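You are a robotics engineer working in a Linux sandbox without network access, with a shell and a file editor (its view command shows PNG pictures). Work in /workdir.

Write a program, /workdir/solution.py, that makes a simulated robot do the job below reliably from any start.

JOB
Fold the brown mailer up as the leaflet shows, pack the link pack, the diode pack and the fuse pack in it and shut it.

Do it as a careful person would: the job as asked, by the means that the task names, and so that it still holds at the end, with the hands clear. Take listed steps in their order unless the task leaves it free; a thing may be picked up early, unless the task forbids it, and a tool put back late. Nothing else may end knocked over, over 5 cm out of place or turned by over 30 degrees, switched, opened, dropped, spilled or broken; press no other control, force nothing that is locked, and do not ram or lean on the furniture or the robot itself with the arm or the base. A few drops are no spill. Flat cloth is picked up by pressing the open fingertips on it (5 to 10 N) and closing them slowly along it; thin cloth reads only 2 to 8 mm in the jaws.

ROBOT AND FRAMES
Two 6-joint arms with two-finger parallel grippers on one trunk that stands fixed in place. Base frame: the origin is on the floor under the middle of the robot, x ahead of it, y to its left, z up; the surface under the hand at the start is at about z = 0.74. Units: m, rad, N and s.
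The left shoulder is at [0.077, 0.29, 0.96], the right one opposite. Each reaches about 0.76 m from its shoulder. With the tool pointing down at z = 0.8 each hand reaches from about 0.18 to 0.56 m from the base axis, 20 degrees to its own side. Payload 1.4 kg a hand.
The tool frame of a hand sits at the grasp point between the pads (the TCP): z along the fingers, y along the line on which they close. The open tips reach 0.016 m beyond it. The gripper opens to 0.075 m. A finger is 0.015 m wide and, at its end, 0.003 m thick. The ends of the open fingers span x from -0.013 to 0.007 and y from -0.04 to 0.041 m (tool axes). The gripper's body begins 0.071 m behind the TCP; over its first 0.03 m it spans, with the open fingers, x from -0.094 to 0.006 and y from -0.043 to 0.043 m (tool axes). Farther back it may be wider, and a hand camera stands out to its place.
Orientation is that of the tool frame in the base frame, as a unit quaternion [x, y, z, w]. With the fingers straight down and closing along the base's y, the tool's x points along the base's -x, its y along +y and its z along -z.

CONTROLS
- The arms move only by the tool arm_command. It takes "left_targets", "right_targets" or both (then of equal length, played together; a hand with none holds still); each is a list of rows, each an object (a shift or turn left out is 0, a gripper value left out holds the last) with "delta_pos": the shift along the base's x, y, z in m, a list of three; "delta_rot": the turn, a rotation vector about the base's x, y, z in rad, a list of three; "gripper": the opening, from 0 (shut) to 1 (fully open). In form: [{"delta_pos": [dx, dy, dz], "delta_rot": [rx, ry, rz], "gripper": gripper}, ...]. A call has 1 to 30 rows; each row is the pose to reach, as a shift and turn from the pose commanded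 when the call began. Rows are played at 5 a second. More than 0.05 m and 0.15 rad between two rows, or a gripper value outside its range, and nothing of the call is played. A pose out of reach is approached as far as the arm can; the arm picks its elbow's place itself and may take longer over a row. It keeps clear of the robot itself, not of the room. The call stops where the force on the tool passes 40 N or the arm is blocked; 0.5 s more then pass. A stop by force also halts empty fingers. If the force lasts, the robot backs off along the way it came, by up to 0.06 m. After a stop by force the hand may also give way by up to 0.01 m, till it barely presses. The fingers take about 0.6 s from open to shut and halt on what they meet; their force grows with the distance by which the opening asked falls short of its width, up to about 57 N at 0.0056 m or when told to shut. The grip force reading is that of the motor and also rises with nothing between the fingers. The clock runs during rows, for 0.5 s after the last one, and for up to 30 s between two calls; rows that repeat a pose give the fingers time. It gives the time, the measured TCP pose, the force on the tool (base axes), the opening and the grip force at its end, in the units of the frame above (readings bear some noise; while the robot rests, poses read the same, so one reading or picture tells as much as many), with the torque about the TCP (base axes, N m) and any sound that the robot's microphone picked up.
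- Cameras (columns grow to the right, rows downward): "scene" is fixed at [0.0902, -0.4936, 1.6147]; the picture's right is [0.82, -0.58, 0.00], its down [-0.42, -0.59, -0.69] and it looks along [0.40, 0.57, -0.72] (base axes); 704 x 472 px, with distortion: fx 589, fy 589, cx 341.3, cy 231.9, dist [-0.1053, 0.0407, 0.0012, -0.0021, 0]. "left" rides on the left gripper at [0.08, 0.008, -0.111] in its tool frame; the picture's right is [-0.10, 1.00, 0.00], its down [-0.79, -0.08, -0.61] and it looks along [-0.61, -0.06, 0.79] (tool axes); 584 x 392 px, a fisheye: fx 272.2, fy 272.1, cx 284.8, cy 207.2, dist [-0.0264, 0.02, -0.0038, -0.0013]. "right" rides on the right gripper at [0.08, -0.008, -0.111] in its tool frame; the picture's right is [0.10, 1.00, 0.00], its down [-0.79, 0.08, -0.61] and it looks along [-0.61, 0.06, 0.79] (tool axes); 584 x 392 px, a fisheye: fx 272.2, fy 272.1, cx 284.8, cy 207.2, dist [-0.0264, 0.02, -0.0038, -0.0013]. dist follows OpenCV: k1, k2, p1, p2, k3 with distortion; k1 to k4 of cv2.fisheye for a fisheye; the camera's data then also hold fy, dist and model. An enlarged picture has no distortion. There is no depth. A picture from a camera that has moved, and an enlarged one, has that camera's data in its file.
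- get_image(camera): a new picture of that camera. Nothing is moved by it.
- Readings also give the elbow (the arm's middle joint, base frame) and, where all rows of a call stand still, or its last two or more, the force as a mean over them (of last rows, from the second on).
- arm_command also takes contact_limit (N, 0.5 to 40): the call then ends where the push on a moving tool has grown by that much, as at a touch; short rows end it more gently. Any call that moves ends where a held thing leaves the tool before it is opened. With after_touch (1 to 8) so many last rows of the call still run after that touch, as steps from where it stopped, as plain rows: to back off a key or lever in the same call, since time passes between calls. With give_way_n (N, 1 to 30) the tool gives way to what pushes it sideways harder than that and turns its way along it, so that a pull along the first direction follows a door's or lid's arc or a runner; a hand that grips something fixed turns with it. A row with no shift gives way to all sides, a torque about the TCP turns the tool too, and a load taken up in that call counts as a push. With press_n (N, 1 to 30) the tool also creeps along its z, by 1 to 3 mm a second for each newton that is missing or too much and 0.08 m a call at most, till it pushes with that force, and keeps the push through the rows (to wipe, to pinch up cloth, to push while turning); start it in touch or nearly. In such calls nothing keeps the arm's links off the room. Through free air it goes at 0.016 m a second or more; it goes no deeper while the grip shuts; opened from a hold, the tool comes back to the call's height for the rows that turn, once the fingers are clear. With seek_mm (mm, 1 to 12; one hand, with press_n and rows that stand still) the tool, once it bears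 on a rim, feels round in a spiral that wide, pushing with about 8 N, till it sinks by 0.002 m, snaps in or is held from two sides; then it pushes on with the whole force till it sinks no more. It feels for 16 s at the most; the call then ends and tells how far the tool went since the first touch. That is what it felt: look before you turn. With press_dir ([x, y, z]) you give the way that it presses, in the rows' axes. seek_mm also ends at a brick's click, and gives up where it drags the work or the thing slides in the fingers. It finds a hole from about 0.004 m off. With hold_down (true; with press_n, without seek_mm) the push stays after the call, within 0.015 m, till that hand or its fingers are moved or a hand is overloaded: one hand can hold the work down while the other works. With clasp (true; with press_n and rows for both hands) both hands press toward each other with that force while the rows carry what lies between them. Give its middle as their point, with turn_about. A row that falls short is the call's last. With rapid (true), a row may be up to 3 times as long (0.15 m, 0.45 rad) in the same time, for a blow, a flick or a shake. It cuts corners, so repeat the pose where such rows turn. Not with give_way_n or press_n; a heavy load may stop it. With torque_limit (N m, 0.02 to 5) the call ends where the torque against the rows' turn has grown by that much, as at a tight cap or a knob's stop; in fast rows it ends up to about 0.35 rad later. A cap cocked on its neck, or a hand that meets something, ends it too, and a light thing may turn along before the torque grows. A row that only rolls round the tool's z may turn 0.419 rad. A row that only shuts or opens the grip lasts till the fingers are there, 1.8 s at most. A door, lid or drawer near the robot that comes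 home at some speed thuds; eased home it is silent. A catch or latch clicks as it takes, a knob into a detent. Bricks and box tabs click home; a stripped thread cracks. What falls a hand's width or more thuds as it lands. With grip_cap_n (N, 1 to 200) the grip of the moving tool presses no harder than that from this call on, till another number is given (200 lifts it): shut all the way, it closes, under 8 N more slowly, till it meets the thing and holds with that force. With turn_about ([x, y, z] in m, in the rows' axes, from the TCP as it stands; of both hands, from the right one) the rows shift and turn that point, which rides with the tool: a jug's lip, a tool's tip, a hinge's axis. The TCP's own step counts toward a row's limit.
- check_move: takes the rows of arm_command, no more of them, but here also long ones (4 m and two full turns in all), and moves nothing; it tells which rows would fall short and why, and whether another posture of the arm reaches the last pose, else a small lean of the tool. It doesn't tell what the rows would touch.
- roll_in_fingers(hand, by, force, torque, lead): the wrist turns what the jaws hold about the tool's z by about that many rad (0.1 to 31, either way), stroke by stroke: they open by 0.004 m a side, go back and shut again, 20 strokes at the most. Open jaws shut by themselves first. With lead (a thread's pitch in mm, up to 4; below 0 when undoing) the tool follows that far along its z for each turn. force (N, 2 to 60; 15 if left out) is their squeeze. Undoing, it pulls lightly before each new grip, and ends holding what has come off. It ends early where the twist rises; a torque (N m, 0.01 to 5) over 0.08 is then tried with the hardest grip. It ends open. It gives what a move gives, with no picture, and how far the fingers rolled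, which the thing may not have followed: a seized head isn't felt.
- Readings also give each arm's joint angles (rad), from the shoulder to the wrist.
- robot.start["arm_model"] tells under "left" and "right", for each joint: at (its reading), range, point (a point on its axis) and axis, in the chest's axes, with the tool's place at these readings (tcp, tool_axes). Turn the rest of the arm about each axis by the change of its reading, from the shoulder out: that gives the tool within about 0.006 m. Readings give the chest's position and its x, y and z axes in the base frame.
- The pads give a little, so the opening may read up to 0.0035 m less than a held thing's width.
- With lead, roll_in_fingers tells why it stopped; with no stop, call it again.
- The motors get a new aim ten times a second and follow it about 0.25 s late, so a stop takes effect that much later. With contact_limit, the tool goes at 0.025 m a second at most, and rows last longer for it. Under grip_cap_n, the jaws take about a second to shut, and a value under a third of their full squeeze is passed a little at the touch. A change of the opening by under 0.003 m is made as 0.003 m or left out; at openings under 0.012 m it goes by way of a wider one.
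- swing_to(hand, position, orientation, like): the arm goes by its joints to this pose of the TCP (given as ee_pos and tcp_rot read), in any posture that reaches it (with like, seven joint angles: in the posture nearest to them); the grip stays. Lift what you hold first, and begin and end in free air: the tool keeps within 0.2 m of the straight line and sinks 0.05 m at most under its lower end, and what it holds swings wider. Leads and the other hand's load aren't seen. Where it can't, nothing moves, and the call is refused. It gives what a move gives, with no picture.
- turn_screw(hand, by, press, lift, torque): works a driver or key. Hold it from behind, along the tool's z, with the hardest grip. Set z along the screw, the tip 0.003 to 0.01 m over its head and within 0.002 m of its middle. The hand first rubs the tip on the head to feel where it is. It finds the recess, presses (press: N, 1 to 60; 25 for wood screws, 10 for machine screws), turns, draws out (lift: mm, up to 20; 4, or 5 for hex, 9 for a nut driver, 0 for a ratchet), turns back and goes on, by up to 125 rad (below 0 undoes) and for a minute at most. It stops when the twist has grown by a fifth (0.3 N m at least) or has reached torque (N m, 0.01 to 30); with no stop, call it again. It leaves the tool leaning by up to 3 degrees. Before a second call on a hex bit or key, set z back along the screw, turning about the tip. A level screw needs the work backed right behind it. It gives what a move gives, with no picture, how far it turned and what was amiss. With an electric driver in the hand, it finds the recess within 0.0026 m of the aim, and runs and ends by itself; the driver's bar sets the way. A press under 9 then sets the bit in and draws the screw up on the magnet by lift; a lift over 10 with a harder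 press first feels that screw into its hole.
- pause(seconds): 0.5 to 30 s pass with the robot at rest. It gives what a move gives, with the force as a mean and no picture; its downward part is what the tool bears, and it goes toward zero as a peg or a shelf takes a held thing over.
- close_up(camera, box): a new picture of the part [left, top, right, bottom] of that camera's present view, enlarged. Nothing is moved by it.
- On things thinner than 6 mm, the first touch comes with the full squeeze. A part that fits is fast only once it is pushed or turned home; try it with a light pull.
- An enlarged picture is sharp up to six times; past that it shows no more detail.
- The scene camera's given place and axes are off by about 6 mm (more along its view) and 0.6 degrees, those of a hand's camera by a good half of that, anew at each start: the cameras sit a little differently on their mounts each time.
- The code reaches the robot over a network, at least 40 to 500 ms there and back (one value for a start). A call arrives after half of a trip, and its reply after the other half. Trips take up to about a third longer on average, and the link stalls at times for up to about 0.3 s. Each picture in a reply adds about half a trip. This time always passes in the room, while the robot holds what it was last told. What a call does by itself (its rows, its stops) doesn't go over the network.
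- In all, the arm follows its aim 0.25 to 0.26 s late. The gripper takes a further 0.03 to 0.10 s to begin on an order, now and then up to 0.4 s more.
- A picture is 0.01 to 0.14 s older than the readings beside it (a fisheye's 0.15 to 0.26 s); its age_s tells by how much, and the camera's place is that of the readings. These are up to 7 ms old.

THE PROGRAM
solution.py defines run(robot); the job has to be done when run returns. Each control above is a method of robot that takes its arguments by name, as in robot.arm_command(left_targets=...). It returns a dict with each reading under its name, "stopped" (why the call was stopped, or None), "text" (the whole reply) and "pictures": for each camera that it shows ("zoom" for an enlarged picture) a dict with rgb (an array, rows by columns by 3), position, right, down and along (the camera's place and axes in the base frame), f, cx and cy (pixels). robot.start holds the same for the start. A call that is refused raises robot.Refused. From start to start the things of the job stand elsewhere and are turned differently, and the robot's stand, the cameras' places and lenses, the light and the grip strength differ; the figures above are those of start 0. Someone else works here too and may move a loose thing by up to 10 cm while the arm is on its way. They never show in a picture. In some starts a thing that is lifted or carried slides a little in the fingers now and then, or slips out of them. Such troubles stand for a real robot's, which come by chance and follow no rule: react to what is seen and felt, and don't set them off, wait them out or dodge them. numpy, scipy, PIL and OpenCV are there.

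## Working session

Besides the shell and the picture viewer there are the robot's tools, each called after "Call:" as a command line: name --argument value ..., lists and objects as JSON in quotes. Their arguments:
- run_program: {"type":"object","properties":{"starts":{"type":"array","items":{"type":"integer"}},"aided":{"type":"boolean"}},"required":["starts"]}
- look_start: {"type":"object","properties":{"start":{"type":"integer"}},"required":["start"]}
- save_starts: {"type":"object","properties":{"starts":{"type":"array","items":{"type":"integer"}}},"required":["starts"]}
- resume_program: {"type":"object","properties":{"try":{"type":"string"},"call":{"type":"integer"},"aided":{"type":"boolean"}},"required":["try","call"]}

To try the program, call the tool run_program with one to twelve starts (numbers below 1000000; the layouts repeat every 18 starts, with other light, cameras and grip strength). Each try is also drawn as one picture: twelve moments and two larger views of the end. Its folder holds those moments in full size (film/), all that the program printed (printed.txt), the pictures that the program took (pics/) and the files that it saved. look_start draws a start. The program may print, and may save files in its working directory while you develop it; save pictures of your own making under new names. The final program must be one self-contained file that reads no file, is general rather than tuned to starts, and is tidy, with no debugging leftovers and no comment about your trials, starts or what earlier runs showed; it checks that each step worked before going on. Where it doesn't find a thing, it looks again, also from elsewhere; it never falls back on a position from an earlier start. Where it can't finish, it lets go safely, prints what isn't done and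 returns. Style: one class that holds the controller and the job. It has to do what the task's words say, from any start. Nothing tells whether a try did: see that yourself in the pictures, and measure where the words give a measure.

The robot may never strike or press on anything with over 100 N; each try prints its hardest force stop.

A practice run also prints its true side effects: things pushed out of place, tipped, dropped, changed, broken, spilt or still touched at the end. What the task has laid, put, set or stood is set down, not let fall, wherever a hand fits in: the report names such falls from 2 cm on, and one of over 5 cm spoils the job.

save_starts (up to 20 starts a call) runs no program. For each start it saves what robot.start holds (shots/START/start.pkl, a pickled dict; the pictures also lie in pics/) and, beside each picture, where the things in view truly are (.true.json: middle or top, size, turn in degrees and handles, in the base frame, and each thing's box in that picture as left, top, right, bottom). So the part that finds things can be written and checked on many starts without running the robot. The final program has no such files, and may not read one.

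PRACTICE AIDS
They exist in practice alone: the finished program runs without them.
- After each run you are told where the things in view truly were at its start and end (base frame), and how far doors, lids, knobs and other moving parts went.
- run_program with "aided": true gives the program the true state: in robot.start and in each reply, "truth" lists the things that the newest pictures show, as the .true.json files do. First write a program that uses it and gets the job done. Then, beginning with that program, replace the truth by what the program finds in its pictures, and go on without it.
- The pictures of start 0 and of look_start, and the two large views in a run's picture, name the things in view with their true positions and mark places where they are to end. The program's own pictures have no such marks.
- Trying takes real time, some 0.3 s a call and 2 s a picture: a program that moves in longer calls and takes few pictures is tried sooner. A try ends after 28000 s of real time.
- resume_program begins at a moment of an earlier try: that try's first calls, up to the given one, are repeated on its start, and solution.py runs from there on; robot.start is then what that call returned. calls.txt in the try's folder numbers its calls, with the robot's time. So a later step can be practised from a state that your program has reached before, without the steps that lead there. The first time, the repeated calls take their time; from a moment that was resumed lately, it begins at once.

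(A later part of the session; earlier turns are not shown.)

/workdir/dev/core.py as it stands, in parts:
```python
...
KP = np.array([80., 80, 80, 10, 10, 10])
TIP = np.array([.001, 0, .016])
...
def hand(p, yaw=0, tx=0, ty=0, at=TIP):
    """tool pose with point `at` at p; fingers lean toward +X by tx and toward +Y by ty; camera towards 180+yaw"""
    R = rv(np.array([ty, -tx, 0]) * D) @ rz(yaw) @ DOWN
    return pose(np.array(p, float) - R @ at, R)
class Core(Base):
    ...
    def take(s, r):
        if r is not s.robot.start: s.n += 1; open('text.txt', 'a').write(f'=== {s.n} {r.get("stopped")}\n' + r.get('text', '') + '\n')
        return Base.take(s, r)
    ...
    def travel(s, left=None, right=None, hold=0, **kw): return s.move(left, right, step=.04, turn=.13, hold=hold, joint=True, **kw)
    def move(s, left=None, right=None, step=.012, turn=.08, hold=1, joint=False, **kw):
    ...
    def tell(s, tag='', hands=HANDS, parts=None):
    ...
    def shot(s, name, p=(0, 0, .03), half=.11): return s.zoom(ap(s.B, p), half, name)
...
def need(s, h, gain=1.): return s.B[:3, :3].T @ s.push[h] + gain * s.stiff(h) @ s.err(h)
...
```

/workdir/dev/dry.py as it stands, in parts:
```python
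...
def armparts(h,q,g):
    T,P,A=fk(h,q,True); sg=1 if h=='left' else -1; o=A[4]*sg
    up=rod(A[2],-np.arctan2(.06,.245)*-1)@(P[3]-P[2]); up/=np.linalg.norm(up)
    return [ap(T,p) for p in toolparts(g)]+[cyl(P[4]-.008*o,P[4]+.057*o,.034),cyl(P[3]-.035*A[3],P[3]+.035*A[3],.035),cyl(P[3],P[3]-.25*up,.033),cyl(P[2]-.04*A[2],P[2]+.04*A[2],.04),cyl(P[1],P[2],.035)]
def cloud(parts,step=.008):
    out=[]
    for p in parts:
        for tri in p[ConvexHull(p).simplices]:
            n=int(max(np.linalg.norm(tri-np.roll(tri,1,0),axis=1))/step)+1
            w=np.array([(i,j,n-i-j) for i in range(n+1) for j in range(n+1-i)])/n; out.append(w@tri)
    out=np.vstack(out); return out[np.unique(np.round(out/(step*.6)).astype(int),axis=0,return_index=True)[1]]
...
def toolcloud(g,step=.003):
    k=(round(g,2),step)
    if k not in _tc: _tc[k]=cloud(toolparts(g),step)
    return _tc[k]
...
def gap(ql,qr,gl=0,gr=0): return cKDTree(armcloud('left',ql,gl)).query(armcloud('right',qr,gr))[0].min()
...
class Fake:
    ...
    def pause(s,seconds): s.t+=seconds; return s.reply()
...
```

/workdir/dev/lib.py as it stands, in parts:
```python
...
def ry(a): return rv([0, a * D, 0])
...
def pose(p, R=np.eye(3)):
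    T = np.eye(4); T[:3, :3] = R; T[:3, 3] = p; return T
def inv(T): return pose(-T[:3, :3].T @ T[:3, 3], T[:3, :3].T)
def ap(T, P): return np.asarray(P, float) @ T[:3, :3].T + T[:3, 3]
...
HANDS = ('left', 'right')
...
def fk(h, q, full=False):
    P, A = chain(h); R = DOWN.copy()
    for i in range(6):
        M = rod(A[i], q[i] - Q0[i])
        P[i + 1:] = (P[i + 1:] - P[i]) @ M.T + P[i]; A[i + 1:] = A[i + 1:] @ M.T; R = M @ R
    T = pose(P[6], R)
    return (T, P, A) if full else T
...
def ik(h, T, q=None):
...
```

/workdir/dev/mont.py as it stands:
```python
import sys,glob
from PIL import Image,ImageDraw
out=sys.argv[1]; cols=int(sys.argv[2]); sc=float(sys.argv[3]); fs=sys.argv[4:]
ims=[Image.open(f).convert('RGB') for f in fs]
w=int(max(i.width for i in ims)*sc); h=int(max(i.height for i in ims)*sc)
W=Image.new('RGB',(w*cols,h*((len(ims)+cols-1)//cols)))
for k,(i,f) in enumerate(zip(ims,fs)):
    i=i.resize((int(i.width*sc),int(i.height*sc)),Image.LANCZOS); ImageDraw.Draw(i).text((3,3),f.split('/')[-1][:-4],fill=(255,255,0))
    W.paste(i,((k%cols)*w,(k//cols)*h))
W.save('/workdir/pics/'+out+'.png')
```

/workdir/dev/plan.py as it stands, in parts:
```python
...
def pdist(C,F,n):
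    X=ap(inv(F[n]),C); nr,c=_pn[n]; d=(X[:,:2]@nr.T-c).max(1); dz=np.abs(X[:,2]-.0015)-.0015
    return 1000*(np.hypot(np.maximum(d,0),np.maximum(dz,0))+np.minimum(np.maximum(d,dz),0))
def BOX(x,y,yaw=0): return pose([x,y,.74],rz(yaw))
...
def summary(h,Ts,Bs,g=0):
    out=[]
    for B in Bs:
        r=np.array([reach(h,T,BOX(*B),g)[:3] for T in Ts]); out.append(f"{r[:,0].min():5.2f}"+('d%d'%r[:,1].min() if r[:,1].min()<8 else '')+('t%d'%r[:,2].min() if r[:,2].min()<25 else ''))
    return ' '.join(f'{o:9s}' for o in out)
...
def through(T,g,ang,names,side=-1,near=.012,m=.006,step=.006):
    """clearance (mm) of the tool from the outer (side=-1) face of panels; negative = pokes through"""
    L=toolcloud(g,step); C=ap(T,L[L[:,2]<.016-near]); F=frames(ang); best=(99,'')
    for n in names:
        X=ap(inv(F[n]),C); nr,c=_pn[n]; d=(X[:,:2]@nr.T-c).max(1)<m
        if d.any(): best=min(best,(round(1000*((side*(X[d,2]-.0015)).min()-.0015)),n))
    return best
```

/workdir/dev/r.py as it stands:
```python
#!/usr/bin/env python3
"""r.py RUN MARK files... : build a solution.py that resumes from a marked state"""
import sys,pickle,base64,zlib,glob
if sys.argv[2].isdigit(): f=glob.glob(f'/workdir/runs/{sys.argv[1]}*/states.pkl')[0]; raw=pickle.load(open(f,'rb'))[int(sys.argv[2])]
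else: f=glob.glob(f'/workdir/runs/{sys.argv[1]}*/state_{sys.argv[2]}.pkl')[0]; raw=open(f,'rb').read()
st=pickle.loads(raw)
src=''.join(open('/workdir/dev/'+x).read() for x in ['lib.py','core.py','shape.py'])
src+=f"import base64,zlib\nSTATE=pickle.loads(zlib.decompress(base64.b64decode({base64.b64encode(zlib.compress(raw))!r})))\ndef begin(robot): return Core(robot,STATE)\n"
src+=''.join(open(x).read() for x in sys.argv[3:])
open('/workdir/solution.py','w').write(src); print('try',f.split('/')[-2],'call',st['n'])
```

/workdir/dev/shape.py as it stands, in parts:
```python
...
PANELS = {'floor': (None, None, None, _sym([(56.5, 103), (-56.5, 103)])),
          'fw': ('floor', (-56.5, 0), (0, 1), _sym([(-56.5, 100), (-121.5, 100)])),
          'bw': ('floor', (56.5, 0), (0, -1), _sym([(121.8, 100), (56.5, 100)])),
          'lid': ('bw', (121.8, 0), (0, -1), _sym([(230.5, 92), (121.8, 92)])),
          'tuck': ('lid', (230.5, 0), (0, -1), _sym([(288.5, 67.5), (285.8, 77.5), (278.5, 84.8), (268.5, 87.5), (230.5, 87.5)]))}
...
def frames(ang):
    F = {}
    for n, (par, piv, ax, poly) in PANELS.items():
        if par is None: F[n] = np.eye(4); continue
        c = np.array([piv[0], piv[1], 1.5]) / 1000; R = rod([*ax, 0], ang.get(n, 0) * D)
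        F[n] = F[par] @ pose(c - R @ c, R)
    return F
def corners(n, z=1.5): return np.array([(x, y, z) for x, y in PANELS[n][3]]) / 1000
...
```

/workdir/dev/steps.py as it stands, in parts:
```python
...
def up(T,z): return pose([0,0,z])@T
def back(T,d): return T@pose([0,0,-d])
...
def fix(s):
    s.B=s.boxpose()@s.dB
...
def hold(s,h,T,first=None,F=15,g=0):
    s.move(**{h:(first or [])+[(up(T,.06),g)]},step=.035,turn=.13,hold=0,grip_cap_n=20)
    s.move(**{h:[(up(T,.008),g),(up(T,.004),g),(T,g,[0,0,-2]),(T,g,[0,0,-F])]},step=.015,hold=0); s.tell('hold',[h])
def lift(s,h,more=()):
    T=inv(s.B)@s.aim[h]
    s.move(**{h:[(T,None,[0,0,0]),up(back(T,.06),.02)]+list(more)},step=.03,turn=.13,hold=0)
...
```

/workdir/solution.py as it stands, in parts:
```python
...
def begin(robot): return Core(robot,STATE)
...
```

```bash
cd /workdir; cat >> dev/steps.py <<'E'
def real(s): return type(s.robot).__name__!='Fake'
def finger(w,sides=(1,-1)):
    z=np.linspace(.016,-.052,35); L=[-.052,-.035,-.01,.016]; x=np.interp(z,L,[-.085,-.05,-.027,-.005]); t=np.interp(z,L,[.026,.018,.007,.003])
    return np.vstack([np.c_[.007+u*(x-.007),k*(w/2+v*t),z] for k in sides for u in(0,.25,.5,.75,1) for v in(0,1)])
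def against(T,F,n,w=0,sides=(1,-1)):
    """shift T along the panel's normal till the fingers just touch its outer face"""
    X=ap(inv(F[n])@T,finger(w,sides)); poly=corners(n)[:,:2].astype(np.float32)
    m=np.array([cv2.pointPolygonTest(poly*1000,(float(p[0]*1000),float(p[1]*1000)),False)>=0 for p in X])
    return pose(-F[n][:3,2]*X[m,2].max())@T
def now(s,n): return s.truth[{'fw':'front wall','bw':'back wall','lid':'lid','tuck':'tuck flap'}.get(n) or {'l':'left ','r':'right '}[n[0]]+{'fe':'front ear','be':'back ear','ow':'outer wall','wt':'wall top','iw':'inner wall','lw':'lid wing'}[n[1:]]]['now']
def backpush(s,a0):
    h='right'; at=np.array([.004,0,.016])
    def P(a,d=0):
        I=lambda *v:np.interp(a,[60,90,120,150],v); F=frames({'bw':a})
        return hand(ap(F['bw'],[.0565+I(.048,.052,.052,.05),I(-.07,-.055,-.03,-.03),-.003-d]),I(0,0,-15,-30),I(-22,-14,-10,-10),I(55,55,45,35),at)
    f=lambda a:ry(-a)@[0,0,1.2+.02*a]
    H=hand([0,.188,.003],-90,0,-36)
    s.travel(right=[(back(P(a0,.015),.10),0)],left=(up(H,.06),.7)); hold(s,'left',H,F=30,g=.7)
    s.move(right=P(a0,.012),step=.02,hold=0); s.tell('at',[h])
    s.move(right=[(P(a),0,f(a)*k) for a,k in((a0,0),(75,.5),(90,.8))],step=.007,hold=0); s.tell('p90',[h])
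    s.move(right=[(P(a),0,f(a)) for a in(105,120)],step=.007,hold=0); s.tell('p120',[h]); cur=120
    for a in (137,150,150):
        n=ry(-a)@Z; F=n*min(12,(ry(cur-a)@s.need(h))@n+.08*(a-cur))
        s.move(right=(P(a),0,F),step=.006); s.tell(f'p{a}',[h]); cur=a
    s.take(s.robot.pause(seconds=6)); s.tell('held',[h]); s.shot('over',(0,0,.05),.2)
    s.move(right=[(P(a),0,f(a)*k) for a,k in((135,.6),(120,.4),(100,.1),(75,0))]+[back(P(75),.11)],step=.015,hold=0); s.tell('free',[h])
def earpose(h,wall,t):
    k=1 if h=='left' else -1; n=h[0]+wall[0]+'e'; F=frames({wall:90,n:t}); I=lambda *v:np.interp(t,[0,60,110,160],v)
    p=ap(F[n],[(.0565+.014)*(1 if wall=='bw' else -1),k*.138,0])
    if wall=='fw': T=hand(p,-k*I(70,70,80,90),I(10,5,0,-12),-k*I(15,25,35,30))
    else: T=hand(p,-k*I(0,30,80,90),I(0,5,18,27),-k*I(35,35,35,30))
    return against(T,F,n),F[n][:3,2]
def ear(s,h,wall,top=168,first=()):
    P=lambda t:earpose(h,wall,t)[0]; f=lambda t:earpose(h,wall,t)[1]*(.5+.009*t); k=1 if h=='left' else -1
    S=P(-32); S=[up(S,.075),S] if wall=='fw' else [pose([-.02,k*.05,.04])@S,pose([0,k*.04,.01])@S,S]
    s.travel(**{h:list(first)+[(S[0],0)]}); s.move(**{h:S[1:]},step=.025,hold=0)
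    s.move(**{h:[(P(t),0,f(t)) for t in np.linspace(-10,top,10)]},step=.008,turn=.12,hold=10); s.tell('ear',[h])
    s.move(**{h:[(P(t),0,f(t)*u) for t,u in((145,.5),(120,.2),(95,0),(75,0))]+[pose([-.015,k*.05,.05])@P(75)]},step=.02,turn=.14,hold=0); s.tell('rest',[h])
E
cat > dev/e22.py <<'E'
def main(robot):
    s=begin(robot); fix(s); s.ang=None
    backpush(s,62)
    if now(s,'bw')<75 and real(s): return
    fix(s); s.ang={'fw':88,'bw':88}
    lift(s,'left'); H=hand([-.012,.035,.003],-90,12,-28); s.travel(left=(up(back(H,.07),.04),0)); s.move(left=back(H,.04),step=.03,hold=0); hold(s,'left',H,F=22); fix(s)
    ear(s,'right','bw'); ear(s,'right','fw'); s.shot('end',(0,0,.05),.2)
E
python3 dev/r.py 031 55 dev/steps.py dev/e22.py; python3 dev/dry.py 0
```

```text
try 031_start0 call 55Traceback (most recent call last):
  File "/workdir/dev/dry.py", line 139, in <module>
    ns['run'](f); print('dry ok, t=',round(f.t))
    ~~~~~~~~~^^^
  File "<string>", line 215, in run
  File "<string>", line 345, in main
  File "<string>", line 322, in backpush
  File "<string>", line 171, in travel
  File "<string>", line 182, in move
AssertionError: ('IK short', 'right', 0, np.float64(0.1434), array([ 0.0419,  1.4664,  0.4013,  1.5359,  0.5942, -0.1058]), array([ 0.1304, -0.1484,  0.0855]))
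```

```bash
cd /workdir; sed -i 's/s.travel(right=\[(back(P(a0,.015),.10),0)\]/s.travel(right=[(pose([0,-.1,.02])@P(a0,.008),0)]/; s/+\[back(P(75),.11)\]/+[pose([0,-.12,.03])@P(75)]/' dev/steps.py; python3 dev/r.py 031 55 dev/steps.py dev/e22.py; python3 dev/dry.py 0
```

```text
try 031_start0 call 55
  .. near left call 72 {'fw': -1}
  .. near left call 73 {'fw': -1}
  .. near left call 74 {'fw': -1}
  .. near left call 75 {'fw': -1}
  !! aimed gap 6 call 75 row 25/26
  .. near left call 77 {'fw': -1}
  !! aimed gap 15 call 77 row 0/13
  .. near left call 78 {'fw': -1}
  .. near left call 79 {'fw': -1}
  .. near left call 80 {'fw': -1}
  .. near right call 80 {'fw': 4, 'lid': 0, 'tuck': -1, 'rfe': 4}
  !! aimed gap 12 call 80 row 22/23
  .. near left call 82 {'fw': -1}
dry ok, t= 70
```

```bash
cd /workdir; cat >> dev/plan.py <<'E'
exec(open('/workdir/dev/steps.py').read())
def armclear(h,T,B,g,ang,skip=('floor',),near=.02):
    q,e=ik(h,B@T); L=toolcloud(g,.004); C=np.vstack([ap(T,L[L[:,2]<.016-near]),ap(inv(B),cloud(armparts(h,q,g)[-5:-2],.008))]); F=frames(ang)
    return min((round(pdist(C,F,n).min()),n) for n in PANELS if n not in skip)
def armgap(TL,TR,B,gl=0,gr=0): return round(1000*gap(ik('left',B@TL)[0],ik('right',B@TR)[0],gl,gr))
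E
cat > /tmp/s1.py <<'E'
exec(open('/workdir/dev/plan.py').read())
Bs=[(.33,.02),(.36,.02),(.36,.06),(.38,.04),(.36,.06,-10)]; B=BOX(.36,.03)
ang={'fw':88,'bw':88}
for h,o,k in(('left','right',1),('right','left',-1)):
  E=[earpose(o,w,t)[0] for w in('fw','bw') for t in(130,168)]; res=[]
  for X in(-15,-5,5):
    for Y in(55,75):
      for yaw,txs in((0,(20,26)),(-45,(15,22)),(-90,(0,6,12))):
        for tx in txs:
          for ty in(-10,-20,-30):
            T=hand([X/1e3,k*Y/1e3,.003],yaw*k,tx,ty*k); c=armclear(h,T,B,0,ang)
            if c[0]<5: continue
            g=min(armgap(*((T,e) if h=='left' else (e,T)),B) for e in E); res.append((min(c[0],g-30),X,Y,yaw,tx,ty,c,g,T))
  res.sort(key=lambda r:-r[0])
  for r in res[:5]: print(h,r[1:8],summary(h,[r[8]],Bs))
for h in HANDS:
  for w in('fw','bw'):
    n=h[0]+w[0]+'e'
    for t in(-30,0,45,90,130,168):
      T=earpose(h,w,t)[0]; print(n,t,np.round(ap(T,TIP)*1e3),armclear(h,T,B,0,dict(ang,**{n:t}),('floor',n)),summary(h,[T],Bs))
E
time python3 /tmp/s1.py
```

```text
left (-5, 55, 0, 26, -10, (11, 'fw'), 45)  0.46d3    0.56      0.46      0.58      0.50    
left (-5, 75, 0, 26, -10, (11, 'tuck'), 65)  0.40d3    0.51      0.42      0.54      0.48    
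left (-5, 75, 0, 26, -20, (11, 'lfe'), 79)  0.30d3    0.41      0.34      0.45      0.44    
left (-15, 75, 0, 20, -30, (10, 'lfe'), 95)  0.28d5    0.40      0.36      0.46      0.51    
left (-5, 55, 0, 26, -20, (10, 'fw'), 60)  0.34d3    0.45      0.37      0.49      0.46    
right (-5, 75, 0, 26, -10, (12, 'fw'), 66)  0.52d3    0.62      0.75      0.75      0.74    
right (-5, 55, 0, 26, -10, (11, 'fw'), 46)  0.59d3    0.68      0.82      0.82      0.83    
right (-5, 75, 0, 26, -20, (11, 'rfe'), 81)  0.40d3    0.50      0.61      0.63      0.57    
right (-15, 75, 0, 20, -30, (10, 'rfe'), 96)  0.35d5    0.47      0.56      0.59      0.47    
right (-5, 55, 0, 26, -20, (10, 'fw'), 62)  0.45d3    0.56      0.68      0.68      0.65    
lfe -30 [-86. 127.  15.] (7, 'fw')  0.21d6    0.31      0.23      0.33      0.30    
lfe 0 [-74. 138.  16.] (10, 'fw')  0.22      0.32      0.25      0.36      0.35    
lfe 45 [-44. 141.  16.] (15, 'fw')  0.31      0.43      0.39      0.49      0.54    
lfe 90 [-18. 114.  16.] (17, 'lid')  0.45      0.58      0.55      0.65      0.72    
lfe 130 [-21.  83.  16.] (-1, 'tuck')  0.57      0.70      0.66      0.77      0.71    
lfe 168 [-44.  64.  16.] (-1, 'lid')  0.65      0.78      0.72      0.84      0.66    
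lbe -30 [ 90. 125.  15.] (21, 'llw')  0.91      0.73      0.71      0.60      0.42    
lbe 0 [ 64. 138.  16.] (5, 'llw')  0.93      0.88      0.86      0.75      0.57    
lbe 45 [ 34. 132.  16.] (-1, 'llw')  0.74      0.89      0.90      0.94      0.89    
lbe 90 [ 18. 109.  16.] (-1, 'llw')  0.42      0.55      0.53      0.63      0.71    
lbe 130 [23. 81. 16.] (11, 'lfe')  0.29      0.40      0.34      0.45      0.46    
lbe 168 [44. 64. 16.] (10, 'llw')  0.34      0.45      0.37      0.48      0.45    
rfe -30 [ -86. -127.   15.] (7, 'fw')  0.32d6    0.41      0.54      0.53      0.55d-4 
rfe 0 [ -74. -138.   16.] (10, 'fw')  0.32      0.42      0.54      0.54      0.53d5  
rfe 45 [ -44. -141.   16.] (15, 'fw')  0.39      0.50      0.59      0.62      0.50    
rfe 90 [ -18. -114.   16.] (11, 'tuck')  0.51      0.63      0.71      0.76      0.59    
rfe 130 [-21. -83.  16.] (-1, 'tuck')  0.64      0.77      0.85      0.90      0.73    
rfe 168 [-44. -64.  16.] (-1, 'lid')  0.73      0.86      0.97      0.99      0.86    
rbe -30 [  90. -125.   15.] (21, 'rlw')  0.89      0.71      0.68      0.57      0.99    
rbe 0 [  64. -138.   16.] (5, 'rlw')  0.94      0.88      0.85      0.75      0.90    
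rbe 45 [  34. -132.   16.] (-1, 'rlw')  0.76      0.91      0.95      0.98      0.71    
rbe 90 [  18. -109.   16.] (-1, 'rlw')  0.47      0.60      0.67      0.72      0.54    
rbe 130 [ 23. -81.  16.] (11, 'rfe')  0.38      0.48      0.59      0.61      0.53    
rbe 168 [ 44. -64.  16.] (11, 'rlw')  0.44      0.55      0.67      0.68      0.63    
real	0m12.682s
user	0m12.210s
sys	0m0.565s
```

```bash
cd /workdir; cat > /tmp/s1.py <<'E'
exec(open('/workdir/dev/plan.py').read())
Bs=[(.33,.02),(.36,.02),(.36,.06),(.38,.04),(.36,.06,-10)]; B=BOX(.36,.03)
h='right';k=-1
for w in('fw','bw'):
  n=h[0]+w[0]+'e'
  for t in(-30,0,45,90,130,168):
    ang={'fw':90,'bw':90,n:t}; F=frames(ang); p=ap(F[n],[(.0565+.016)*(1 if w=='bw' else -1),k*.138,0]); res=[]
    for yaw in(0,30,60,90):
      for tx in((0,8,16) if w=='fw' else(0,10,20,30)):
        for ty in(25,35,45):
          T0=hand(p,yaw,tx,ty); T=against(T0,F,n); d=np.linalg.norm((T-T0)[:3,3])*1e3
          L=toolcloud(0,.007); C=np.vstack([ap(T,L[L[:,2]<-.004]),ap(inv(B),cloud(armparts(h,ik(h,B@T)[0],0)[-5:-2],.02))])
          c=min(min((round(pdist(C,F,m).min()),m) for m in('fw','bw','row','riw','rfe','rbe') if m!=n),through(T,0,ang,('lid','tuck','rlw'),side=1,m=.01) if t>20 or w=='fw' else (round(pdist(C,F,'rlw').min()),'rlw'))
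          res.append((min(c[0],14)-d*.7,yaw,tx,ty,c,round(d)))
    res.sort(key=lambda r:-r[0]); print(n,t,[r[1:] for r in res[:4]])
E
time python3 /tmp/s1.py
```

```text
rfe -30 [(90, 16, 25, (28, 'fw'), 8), (60, 16, 25, (20, 'fw'), 9), (90, 16, 35, (33, 'fw'), 9), (90, 16, 45, (38, 'row'), 10)]
rfe 0 [(90, 16, 25, (16, 'fw'), 3), (90, 16, 35, (27, 'fw'), 3), (90, 16, 45, (26, 'row'), 4), (90, 8, 35, (26, 'fw'), 4)]
rfe 45 [(90, 16, 45, (24, 'row'), 4), (30, 16, 45, (23, 'row'), 5), (90, 8, 45, (25, 'row'), 5), (0, 16, 45, (24, 'row'), 5)]
rfe 90 [(90, 0, 45, (24, 'fw'), 4), (90, 8, 45, (16, 'fw'), 4), (60, 16, 45, (19, 'rlw'), 5), (60, 16, 35, (18, 'rlw'), 7)]
rfe 130 [(90, 0, 45, (14, 'fw'), 6), (90, 0, 35, (15, 'fw'), 11), (60, 8, 45, (9, 'lid'), 4), (90, 0, 25, (18, 'fw'), 16)]
rfe 168 [(0, 8, 25, (4, 'fw'), 10), (0, 0, 45, (1, 'lid'), 6), (0, 0, 35, (1, 'lid'), 6), (0, 0, 25, (1, 'lid'), 6)]
rbe -30 [(0, 0, 25, (26, 'rlw'), 15), (0, 0, 35, (26, 'rlw'), 15), (0, 0, 45, (27, 'rlw'), 15), (30, 0, 45, (18, 'rlw'), 20)]
rbe 0 [(0, 0, 45, (19, 'rlw'), 6), (30, 0, 45, (16, 'rlw'), 8), (0, 10, 45, (20, 'rlw'), 11), (0, 20, 45, (20, 'rlw'), 16)]
rbe 45 [(0, 0, 45, (26, 'row'), 6), (0, 10, 45, (24, 'row'), 6), (0, 20, 45, (23, 'row'), 6), (0, 30, 45, (21, 'row'), 6)]
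rbe 90 [(90, 20, 45, (13, 'rfe'), 5), (90, 20, 35, (17, 'rfe'), 8), (90, 10, 45, (9, 'rlw'), 4), (90, 20, 25, (18, 'rfe'), 14)]
rbe 130 [(90, 20, 35, (12, 'rfe'), 5), (90, 20, 45, (11, 'rfe'), 4), (90, 20, 25, (12, 'rfe'), 8), (60, 30, 35, (3, 'rfe'), 4)]
rbe 168 [(90, 30, 25, (12, 'rlw'), 3), (90, 30, 35, (11, 'rlw'), 3), (90, 30, 45, (9, 'rlw'), 3), (90, 20, 25, (-3, 'rlw'), 3)]
real	0m7.154s
user	0m6.921s
sys	0m0.326s
```

```bash
cd /workdir; python3 - <<'E'
s=open('dev/steps.py').read()
a=s.index('def earpose'); b=s.index('def ear(')
s=s[:a]+'''def earpose(h,wall,t):
    k=1 if h=='left' else -1; n=h[0]+wall[0]+'e'; I=lambda *v:np.interp(t,[0,45,100,160],v); F=frames({wall:I(90,90,90,78 if wall=='fw' else 83),n:t})
    p=ap(F[n],[(.0565+.016)*(1 if wall=='bw' else -1),k*.138,0])
    if wall=='fw': T=hand(p,-k*90,I(12,10,3,0),-k*I(28,40,45,38))
    else: T=hand(p,-k*I(0,15,85,90),I(0,12,22,29),-k*I(43,45,40,30))
    return against(T,F,n),F[n][:3,2]
def floorhold(s,h,F=22):
    k=1 if h=='left' else -1; H=hand([-.005,k*.072,.003],0,25,-k*15)
    s.travel(**{h:(up(back(H,.07),.05),0)}); s.move(**{h:back(H,.06)},step=.03,hold=0)
    s.move(**{h:[(back(H,.009),0),(back(H,.004),0),(H,0,[0,0,-2]),(H,0,[0,0,-F])]},step=.015,hold=0,grip_cap_n=20); s.tell('hold',[h])
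'''+s[b:]
open('dev/steps.py','w').write(s)
E
cat > dev/e22.py <<'E'
def main(robot):
    s=begin(robot); fix(s); s.ang=None
    backpush(s,62)
    if now(s,'bw')<75 and real(s): return
    fix(s); s.ang={'fw':88,'bw':88}
    lift(s,'left'); floorhold(s,'left'); fix(s)
    ear(s,'right','bw'); ear(s,'right','fw'); s.shot('end',(0,0,.05),.2)
E
python3 dev/r.py 031 55 dev/steps.py dev/e22.py; python3 dev/dry.py 0
```

```text
try 031_start0 call 55
  !! deck left -2 t=39.0
  .. near right call 79 {'fw': -1, 'rfe': -1}
dry ok, t= 69
```

```bash
cd /workdir; python3 - <<'E'
s=open('dev/steps.py').read()
s=s.replace("s.travel(**{h:(up(back(H,.07),.05),0)}); s.move(**{h:back(H,.06)},step=.03,hold=0)","s.travel(**{h:(up(H,.11),0)}); s.move(**{h:up(H,.05)},step=.03,hold=0)")
s=s.replace("[(back(H,.009),0),(back(H,.004),0),(H,0,[0,0,-2])","[(up(H,.009),0),(up(H,.004),0),(H,0,[0,0,-2])")
s=s.replace("pose([-.015,k*.05,.05])@P(75)","pose([0,k*.05,.07])@P(75)")
open('dev/steps.py','w').write(s)
E
python3 dev/r.py 031 55 dev/steps.py dev/e22.py; python3 dev/dry.py 0
```

```text
try 031_start0 call 55
  !! deck left -2 t=38.8
  .. near right call 79 {'fw': -1, 'rfe': -1}
dry ok, t= 69
```

```bash
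cd /workdir; python3 dev/dry.py 0 v | cut -c1-100 | tail -12; cat > /tmp/s1.py <<'E'
exec(open('/workdir/dev/plan.py').read())
Bs=[(.33,.02),(.36,.02),(.36,.06),(.38,.04),(.36,.06,-10)]; B=BOX(.36,.03)
ang={'fw':88,'bw':88}
def pressed(h,T,B,F):
    q=ik(h,B@T)[0]; T,P,A=fk(h,q,True); return inv(B)@fk(h,q+np.cross(A,ap(T,TIP)-P[:6])@[0,0,-F]/KP)
for h,o,k in(('left','right',1),):
  E=[earpose(o,w,t)[0] for w in('fw','bw') for t in(168,)]; res=[]
  for X in(-20,-10,0,10):
    for Y in(70,88):
      for yaw,txs in((-30,(16,22)),(-60,(10,16,22)),(-90,(0,6,12,18)),(-110,(0,6,12,18))):
        for tx in txs:
          for ty in(-5,-15,-25):
            T=hand([X/1e3,k*Y/1e3,.003],yaw*k,tx,ty*k); c=armclear(h,T,B,0,ang)
            if c[0]<7: continue
            g=min(armgap(*((T,e) if h=='left' else (e,T)),B) for e in E); res.append((min(c[0],g-30),X,Y,yaw,tx,ty,c,g,T))
  res.sort(key=lambda r:-r[0])
  for r in res[:10]: print(h,r[1:8],summary(h,[pressed(h,r[8],B,20)],Bs))
E
time python3 /tmp/s1.py
```

```text
#63 p150 r tip=[13.1 -33.8 24.9] e=[-4.8 -2.7 -4.2] F=[-0. 0. -0.] w=0.0,0 box=[1 0],0,t0 lfe=-14 fw
#64 p150 r tip=[13.7 -33.3 27. ] e=[-4.3 -2.2 -2.1] F=[0. -0. 0.] w=0.0,0 box=[1 0],0,t0 lfe=-14 fw=
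#65 held r tip=[13.7 -33.3 27. ] e=[-4.3 -2.2 -2.1] F=[0. -0. 0.] w=0.0,0 box=[1 0],0,t0 lfe=-14 fw=
#67 free r tip=[76.7 -182.2 77.9] e=[0. -0.1 0.1] F=[-0. -0. 0.] w=0.0,0 box=[1 0],0,t0 lfe=-14 fw=8
  !! deck left -2 t=38.8
#71 hold l tip=[-83. 121.1 -43.7] e=[-78. 49.1 -46.7] F=[-0. -0. -0.] w=0.0,0 box=[1 0],0,t0 lfe=-14
#75 ear r tip=[57.9 -60. 27.5] e=[11. 3.6 8.7] F=[-0. -0. 0.] w=0.0,0 box=[1 0],0,t0 lfe=-14 fw=87 l
#76 rest r tip=[21.3 -165.7 87.5] e=[-0. -0.1 -0. ] F=[-0. -0. 0.] w=0.0,0 box=[1 0],0,t0 lfe=-14 fw
  .. near right call 79 {'fw': -1, 'rfe': -1}
#80 ear r tip=[-62.9 -66.5 15.7] e=[-15.2 -2.7 -4.1] F=[-0. -0. 0.] w=0.0,0 box=[1 0],0,t0 lfe=-14 f
#81 rest r tip=[-21.4 -166.1 87.5] e=[-0. -0.1 -0. ] F=[-0. -0. 0.] w=0.0,0 box=[1 0],0,t0 lfe=-14 f
dry ok, t= 69
left (-10, 88, -90, 12, -15, (7, 'fw'), 32)  0.42      0.53      0.44      0.56      0.50    
left (-10, 88, -90, 12, -5, (7, 'fw'), 16)  0.57      0.67      0.55      0.68      0.58    
left (-10, 70, -90, 12, -5, (7, 'fw'), 2)  0.63      0.72      0.60      0.73      0.62    
left (0, 70, -90, 12, -5, (7, 'fw'), 2)  0.66      0.76      0.64      0.77      0.66    
real	0m13.569s
user	0m12.912s
sys	0m0.739s
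```

```bash
cd /workdir; sed -i 's/def floorhold(s,h,F=22)/def floorhold(s,h,F=16)/; s/H=hand(\[-.005,k\*.072,.003\],0,25,-k\*15)/H=hand([0,k*.072,.003],0,24,-k*15)/' dev/steps.py; python3 dev/r.py 031 55 dev/steps.py dev/e22.py; python3 dev/dry.py 0
```

```text
try 031_start0 call 55
  .. near left call 70 {'llw': 4}
  .. near left call 71 {'lid': 6, 'tuck': 0, 'llw': 2}
  .. near left call 72 {'lid': 6, 'tuck': 0, 'llw': 2}
  .. near left call 73 {'lid': 6, 'tuck': 0, 'llw': 2}
  .. near left call 74 {'lid': 6, 'tuck': 0, 'llw': 2}
  .. near left call 76 {'lid': 6, 'tuck': 0, 'llw': 2}
  .. near left call 77 {'lid': 6, 'tuck': 0, 'llw': 2}
  .. near left call 78 {'lid': 6, 'tuck': 0, 'llw': 2}
  .. near left call 79 {'lid': 6, 'tuck': 0, 'llw': 2}
  .. near right call 79 {'fw': -1, 'rfe': -1}
  .. near left call 81 {'lid': 6, 'tuck': 0, 'llw': 2}
dry ok, t= 69
```

Call:
resume_program --try "031_start0" --call 55 --aided true

```text
start 0: the program ran to its end; ended at 173 s after 12 calls; force stops 0; side effects: mailer right dust is still touched; mailer left inner is still touched; picture: runs/033_start0/film.png
truly, at the start (base frame, m): brown mailer middle [0.42, 0.045, 0.741], turned -96.0 degrees; link pack middle [0.505, -0.244, 0.748], turned 4.0 degrees; brown mailer inside top [0.424, 0.045, 0.743], turned -96.0 degrees; diode pack middle [0.607, -0.185, 0.748], turned 57.0 degrees; fuse pack middle [0.552, 0.317, 0.748], turned -154.0 degrees; brown mailer left front ear middle [0.346, 0.178, 0.741], turned to -0.0 degrees (shut 90.0, open 0.0); brown mailer front wall middle [0.332, 0.054, 0.741], turned to 0.0 degrees (shut 90.0, open 0.0); brown mailer left outer wall middle [0.434, 0.181, 0.741], turned to -0.0 degrees (shut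 90.0, open 0.0); brown mailer left wall top middle [0.438, 0.216, 0.741], turned to 0.0 degrees (shut 90.0, open 0.0); brown mailer left inner wall middle [0.441, 0.251, 0.741], turned to 0.0 degrees (shut 90.0, open 0.0); brown mailer right front ear middle [0.321, -0.07, 0.741], turned to -0.0 degrees (shut 90.0, open 0.0); two-stud strip middle [0.36, -0.405, 0.745], turned -5.0 degrees; brown mailer left back ear middle [0.52, 0.161, 0.741], turned to 0.0 degrees (shut 90.0, open 0.0); brown mailer back wall middle [0.509, 0.036, 0.741], turned to -0.0 degrees (shut 90.0, open 0.0); brown mailer right outer wall middle [0.407, -0.09, 0.741], turned to -0.0 degrees (shut 90.0, open 0.0); three-stud strip middle [0.4, -0.35, 0.745], turned 1.0 degrees
truly, at the end (base frame, m): brown mailer middle [0.286, 0.01, 0.833], turned -101.0 degrees; link pack middle [0.505, -0.244, 0.748], turned 4.0 degrees; brown mailer inside top [0.289, 0.009, 0.83], turned -101.0 degrees; diode pack middle [0.607, -0.185, 0.748], turned 57.0 degrees; fuse pack middle [0.552, 0.317, 0.748], turned -154.0 degrees; brown mailer right lid wing middle [0.405, -0.137, 0.802], turned to 26.1 degrees (shut 90.0, open 0.0); brown mailer left inner wall middle [0.317, 0.211, 0.792], turned to -1.5 degrees (shut 90.0, open 0.0); brown mailer left wall top middle [0.315, 0.176, 0.801], turned to -2.0 degrees (shut 90.0, open 0.0); brown mailer left back ear middle [0.365, 0.111, 0.762], turned to 9.0 degrees (shut 90.0, open 0.0); brown mailer left outer wall middle [0.311, 0.142, 0.808], turned to -4.5 degrees (shut 90.0, open 0.0); brown mailer right back ear middle [0.315, -0.131, 0.802], turned to 0.9 degrees (shut 90.0, open 0.0); brown mailer lid middle [0.426, -0.029, 0.772], turned to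 3.2 degrees (shut 90.0, open 0.0); four-stud strip middle [0.38, -0.3, 0.745], turned -3.0 degrees; brown mailer left lid wing middle [0.449, 0.083, 0.752], turned to 1.3 degrees (shut 90.0, open 0.0); brown mailer left front ear middle [0.311, 0.143, 0.882], turned to -14.4 degrees (shut 90.0, open 0.0); brown mailer tuck flap middle [0.508, -0.047, 0.766], turned to 1.3 degrees (shut 90.0, open 0.0)
truly, parts that move: brown mailer left front ear turns from 90 (shut) to 0 (open) degrees: -0 at the start, -14.4 to -0 on the way, -14.4 at the end; brown mailer front wall turns from 90 (shut) to 0 (open) degrees: 0 at the start, 0 to 107.3 on the way, 86.9 at the end; brown mailer left outer wall turns from 90 (shut) to 0 (open) degrees: -0 at the start, -10.9 to 2.7 on the way, -4.5 at the end; brown mailer left wall top turns from 90 (shut) to 0 (open) degrees: 0 at the start, -2 to 0.9 on the way, -2 at the end; brown mailer left inner wall turns from 90 (shut) to 0 (open) degrees: 0 at the start, -1.5 to 0.7 on the way, -1.5 at the end; brown mailer right front ear turns from 90 (shut) to 0 (open) degrees: -0 at the start, -14.4 to -0 on the way, -14.4 at the end; brown mailer left back ear turns from 90 (shut) to 0 (open) degrees: 0 at the start, 0 to 20.3 on the way, 9 at the end; brown mailer back wall turns from 90 (shut) to 0 (open) degrees: -0 at the start, -0 to 121.7 on the way, 53.1 at the end
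#58 hold l tip=[-8.5 190. -4.5] e=[-8.5 2. -7.5] F=[-0.8 0.4 -25.5] w=52.2,0.1 box=[-56 -12],-4,t63 lfe=-14 low=-5 lwt=-2 liw=-1 llw=3 lid=2 rlw=26 tf=2
#59 at r tip=[98.3 -86. 30.6] e=[1.8 -17.5 -4.8] F=[1.1 6.8 -0.5] w=2.2,56.7 box=[-59 50],-3,t65 lfe=-14 low=-7 liw=-1 lbe=3 bw=56 llw=1 lid=5 rlw=39 tf=4
#60 p90 r tip=[67.5 -87.4 33.6] e=[3.6 -32.7 -19.2] F=[-2.4 12.5 -2.6] w=1.9,57.4 box=[-72 59],-9,t66 lfe=-14 low=-10 liw=-1 lbe=6 bw=56 llw=1 lid=10 rbe=1 rlw=46 tf=1
#61 p120 r tip=[54.1 -73.1 43.2] e=[16.9 -42.8 -4.6] F=[-4. 18.3 -9.9] w=3.2,57.1 box=[-79 70],-12,t65 lfe=-14 low=-10 liw=-1 lbe=20 bw=53 llw=1 lid=12 rbe=1 rlw=62 tf=1
#62 p137 r tip=[44. -71.5 41.9] e=[19. -40.7 3.6] F=[-8.9 17.6 -17.9] w=3.8,56.5 box=[-81 72],-13,t65 lfe=-14 low=-11 liw=-1 lbe=20 bw=53 llw=1 lid=11 rbe=1 rlw=66 tf=1
#63 p150 r tip=[44.5 -67.2 42.6] e=[26.6 -36.1 13.4] F=[-7.7 17. -20.2] w=4.8,57.0 box=[-82 72],-13,t65 lfe=-14 low=-11 liw=-1 lbe=20 bw=53 llw=1 lid=11 rbe=1 rlw=71 tf=1
#64 p150 r tip=[45.1 -67.2 42.7] e=[27.1 -36.1 13.6] F=[-7.7 16.9 -20.3] w=5.1,56.9 box=[-82 72],-13,t65 lfe=-14 low=-11 liw=-1 lbe=20 bw=53 llw=1 lid=11 rbe=1 rlw=72 tf=1
#65 held r tip=[44.7 -67.2 42.5] e=[26.8 -36.1 13.4] F=[-7.6 16.5 -20.1] w=5.1,57.5 box=[-82 72],-13,t65 lfe=-14 low=-11 liw=-1 lbe=20 bw=53 llw=1 lid=11 rbe=1 rlw=72 tf=1
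#67 free r tip=[76.4 -180.5 72.2] e=[-0.3 1.6 -5.7] F=[-0.7 -1.2 1. ] w=1.9,56.9 box=[-68 -17],-8,t64 lfe=-14 low=-5 lwt=-2 liw=-2 lbe=9 llw=1 lid=3 rbe=1 rlw=26 tf=1
```

```bash
cd /workdir; sed -i 's/def floorhold(s,h,F=16)/def floorhold(s,h,F=14)/; s/H=hand(\[0,k\*.072,.003\],0,24,-k\*15)/H=hand([-.004,k*.072,.003],0,26,-k*15)/' dev/steps.py
cat > dev/e22.py <<'E'
def main(robot):
    s=begin(robot); fix(s); s.ang=None
    s.move(right=pose([.01,-.07,0])@inv(s.B)@s.aim['right'],step=.03,hold=0)
    backpush(s,62)
    if now(s,'bw')<75 and real(s): return
    fix(s); s.ang={'fw':88,'bw':88}
    lift(s,'left'); floorhold(s,'left'); fix(s)
    ear(s,'right','bw'); ear(s,'right','fw'); s.shot('end',(0,0,.05),.2)
E
python3 dev/r.py 031 55 dev/steps.py dev/e22.py; python3 dev/dry.py 0
```

```text
try 031_start0 call 55
  .. near right call 80 {'fw': -1, 'rfe': -1}
dry ok, t= 70
```

Call:
resume_program --try "031_start0" --call 55 --aided true

```text
start 0: the program ran to its end; ended at 213 s after 28 calls; force stops 0; side effects: mailer is still touched; picture: runs/034_start0/film.png
truly, at the start (base frame, m): brown mailer middle [0.42, 0.045, 0.741], turned -96.0 degrees; link pack middle [0.505, -0.244, 0.748], turned 4.0 degrees; brown mailer inside top [0.424, 0.045, 0.743], turned -96.0 degrees; diode pack middle [0.607, -0.185, 0.748], turned 57.0 degrees; fuse pack middle [0.552, 0.317, 0.748], turned -154.0 degrees; brown mailer left front ear middle [0.346, 0.178, 0.741], turned to -0.0 degrees (shut 90.0, open 0.0); brown mailer front wall middle [0.332, 0.054, 0.741], turned to 0.0 degrees (shut 90.0, open 0.0); brown mailer left outer wall middle [0.434, 0.181, 0.741], turned to -0.0 degrees (shut 90.0, open 0.0); brown mailer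 left wall top middle [0.438, 0.216, 0.741], turned to 0.0 degrees (shut 90.0, open 0.0); brown mailer left inner wall middle [0.441, 0.251, 0.741], turned to 0.0 degrees (shut 90.0, open 0.0); brown mailer right front ear middle [0.321, -0.07, 0.741], turned to -0.0 degrees (shut 90.0, open 0.0); two-stud strip middle [0.36, -0.405, 0.745], turned -5.0 degrees; brown mailer left back ear middle [0.52, 0.161, 0.741], turned to 0.0 degrees (shut 90.0, open 0.0); brown mailer back wall middle [0.509, 0.036, 0.741], turned to -0.0 degrees (shut 90.0, open 0.0); brown mailer right outer wall middle [0.407, -0.09, 0.741], turned to -0.0 degrees (shut 90.0, open 0.0); three-stud strip middle [0.4, -0.35, 0.745], turned 1.0 degrees
truly, at the end (base frame, m): brown mailer middle [0.358, 0.022, 0.741], turned -94.0 degrees; link pack middle [0.505, -0.244, 0.748], turned 4.0 degrees; brown mailer inside top [0.362, 0.021, 0.743], turned -94.0 degrees; diode pack middle [0.607, -0.185, 0.748], turned 57.0 degrees; fuse pack middle [0.552, 0.317, 0.748], turned -154.0 degrees; brown mailer left outer wall middle [0.368, 0.157, 0.742], turned to 0.2 degrees (shut 90.0, open 0.0); brown mailer left front ear middle [0.297, 0.151, 0.77], turned to -14.3 degrees (shut 90.0, open 0.0); brown mailer front wall middle [0.294, 0.026, 0.773], turned to 76.4 degrees (shut 90.0, open 0.0); brown mailer left wall top middle [0.37, 0.193, 0.742], turned to -0.8 degrees (shut 90.0, open 0.0); brown mailer left back ear middle [0.437, 0.141, 0.769], turned to -1.1 degrees (shut 90.0, open 0.0); brown mailer right wall top middle [0.345, -0.15, 0.742], turned to 0.1 degrees (shut 90.0, open 0.0); brown mailer right front ear middle [0.311, -0.072, 0.778], turned to 96.7 degrees (shut 90.0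, open 0.0); brown mailer right inner wall middle [0.343, -0.185, 0.742], turned to -0.0 degrees (shut 90.0, open 0.0); brown mailer right outer wall middle [0.348, -0.114, 0.742], turned to -0.0 degrees (shut 90.0, open 0.0); brown mailer back wall middle [0.428, 0.017, 0.771], turned to 64.1 degrees (shut 90.0, open 0.0); brown mailer right back ear middle [0.398, -0.078, 0.78], turned to 97.5 degrees (shut 90.0, open 0.0)
truly, parts that move: brown mailer left front ear turns from 90 (shut) to 0 (open) degrees: -0 at the start, -14.4 to -0 on the way, -14.3 at the end; brown mailer front wall turns from 90 (shut) to 0 (open) degrees: 0 at the start, 0 to 86.9 on the way, 76.4 at the end; brown mailer left outer wall turns from 90 (shut) to 0 (open) degrees: -0 at the start, -0.4 to 0.2 on the way, 0.2 at the end; brown mailer left wall top turns from 90 (shut) to 0 (open) degrees: 0 at the start, -1.1 to 0 on the way, -0.8 at the end; brown mailer left inner wall turns from 90 (shut) to 0 (open) degrees: 0 at the start, 0 to 1.3 on the way, 0.9 at the end; brown mailer right front ear turns from 90 (shut) to 0 (open) degrees: -0 at the start, -14.4 to 171 on the way, 96.7 at the end; brown mailer left back ear turns from 90 (shut) to 0 (open) degrees: 0 at the start, -10.8 to 0 on the way, -1.1 at the end; brown mailer back wall turns from 90 (shut) to 0 (open) degrees: -0 at the start, -0 to 141.3 on the way, 64.1 at the end
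#59 hold l tip=[-9.5 189.4 -2. ] e=[-9.5 1.4 -5. ] F=[-0.4 0.1 -27.3] w=51.8,0.1 box=[1 0],0,t0 lfe=-14 lwt=-1 liw=1 rlw=2
#60 at r tip=[93.1 -68.8 34.9] e=[-3.4 -0.3 -0.5] F=[1.4 1.2 0.4] w=0.0,41.8 box=[1 0],0,t0 lfe=-14 lwt=-1 liw=1 bw=61 lid=5 rlw=2
#61 p90 r tip=[57.8 -56.1 54.2] e=[-6.1 -1.4 1.4] F=[-0.8 1.7 -1.1] w=0.0,42.3 box=[1 0],0,t0 lfe=-14 lwt=-1 liw=1 bw=93 lid=5 rlw=2
#62 p120 r tip=[30.6 -32.4 47. ] e=[-6.6 -2.1 -0.8] F=[-1. 2.3 -2.7] w=0.0,41.7 box=[1 0],0,t0 lfe=-14 fw=87 lwt=-1 liw=1 bw=123 lid=6 rlw=2
#63 p137 r tip=[19.8 -32.8 38.8] e=[-5.2 -2.1 0.5] F=[-2.2 0.5 -3. ] w=0.0,41.7 box=[1 0],0,t0 lfe=-14 fw=87 lwt=-1 liw=1 lbe=-1 bw=135 lid=6 rbe=-1 rlw=2
#64 p150 r tip=[19.1 -32.6 35.5] e=[1.2 -1.5 6.4] F=[-2.5 1.8 -6.1] w=0.0,42.0 box=[1 0],0,t0 lfe=-14 fw=87 lwt=-1 liw=1 lbe=-3 bw=138 lid=6 rbe=-3 rlw=2
#65 p150 r tip=[17.8 -33.1 33.7] e=[-0.2 -2. 4.6] F=[-3.4 1.1 -6.5] w=0.0,42.6 box=[1 0],0,t0 lfe=-14 fw=87 lwt=-1 liw=1 lbe=-6 bw=139 lid=6 rbe=-6 rlw=2
#66 held r tip=[16.8 -33.3 32.4] e=[-1.1 -2.2 3.3] F=[-3.2 0.5 -5.6] w=0.0,42.1 box=[0 0],0,t0 lfe=-14 fw=87 lwt=-1 liw=1 lbe=-11 bw=141 lid=6 rbe=-11 rlw=2
#68 free r tip=[78.6 -183. 76.1] e=[1.9 -1. -1.8] F=[-0.7 -0.4 0.1] w=0.0,41.9 box=[0 0],0,t0 lfe=-14 lwt=-1 liw=1 lbe=-1 rbe=-1 rlw=2
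#72 hold l tip=[-12.6 72.2 3.3] e=[-8.6 0.2 0.3] F=[3.8 -3.1 -19.9] w=0.0,22.9 box=[2 -1],0,t0 lfe=-14 fw=87 lwt=-1 liw=1 lbe=-1 bw=82 rbe=-1 rlw=2
#76 ear r tip=[52.1 -60.1 23.1] e=[5.2 3.5 4.3] F=[-0.6 -0.9 1.4] w=0.0,42.2 box=[2 0],0,t0 lfe=-14 fw=87 lwt=-1 lbe=-1 bw=69 lid=5 rbe=172 rlw=59
#77 rest r tip=[29.3 -164.6 93.6] e=[8. 1. 6.1] F=[-1.9 -1.5 1.8] w=0.0,42.1 box=[2 0],0,t0 lfe=-14 fw=87 lwt=-1 lbe=-1 bw=64 rbe=98 rlw=44
#81 ear r tip=[-53.5 -63.9 20.8] e=[-5.8 -0.1 1.1] F=[-0.4 0.7 -1.9] w=0.0,42.5 box=[2 0],0,t0 lfe=-14 fw=76 lwt=-1 liw=1 rfe=171 lbe=-1 bw=64 rbe=98
#82 rest r tip=[-16.3 -166.9 91.6] e=[5.1 -0.9 4.1] F=[-0.8 -0.7 1.1] w=0.0,41.9 box=[2 0],0,t0 lfe=-14 fw=76 lwt=-1 rfe=97 lbe=-1 bw=64 rbe=98
```

```bash
cd /workdir; ls runs/034_start0/film; cat runs/034_start0/calls.txt | tail -30 | cut -c1-70; python3 dev/mont.py out 3 0.8 runs/034_start0/over.png runs/034_start0/end.png $(ls runs/034_start0/film/*.png | sed -n '7,10p')
```

```text
00_140s.png
01_148s.png
02_148s.png
03_158s.png
04_168s.png
05_168s.png
06_180s.png
07_180s.png
08_194s.png
09_209s.png
10_209s.png
11_213s.png
54 140.2 s arm_command
55 142.5 s arm_command
56 143.8 s arm_command
57 147.5 s arm_command
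58 148.4 s arm_command
59 151.7 s arm_command
60 153.7 s arm_command
61 155.8 s arm_command
62 157.7 s arm_command
63 159.2 s arm_command
64 160.6 s arm_command
65 161.7 s arm_command
66 168.4 s pause
67 168.6 s close_up
68 173.9 s arm_command
69 177.0 s arm_command
70 180.4 s arm_command
71 181.7 s arm_command
72 184.0 s arm_command
73 185.6 s arm_command
74 187.1 s arm_command
75 193.9 s arm_command
76 196.0 s arm_command
77 199.4 s arm_command
78 201.3 s arm_command
79 202.6 s arm_command
80 209.4 s arm_command
81 210.4 s arm_command
82 213.0 s arm_command
83 213.2 s close_up
```

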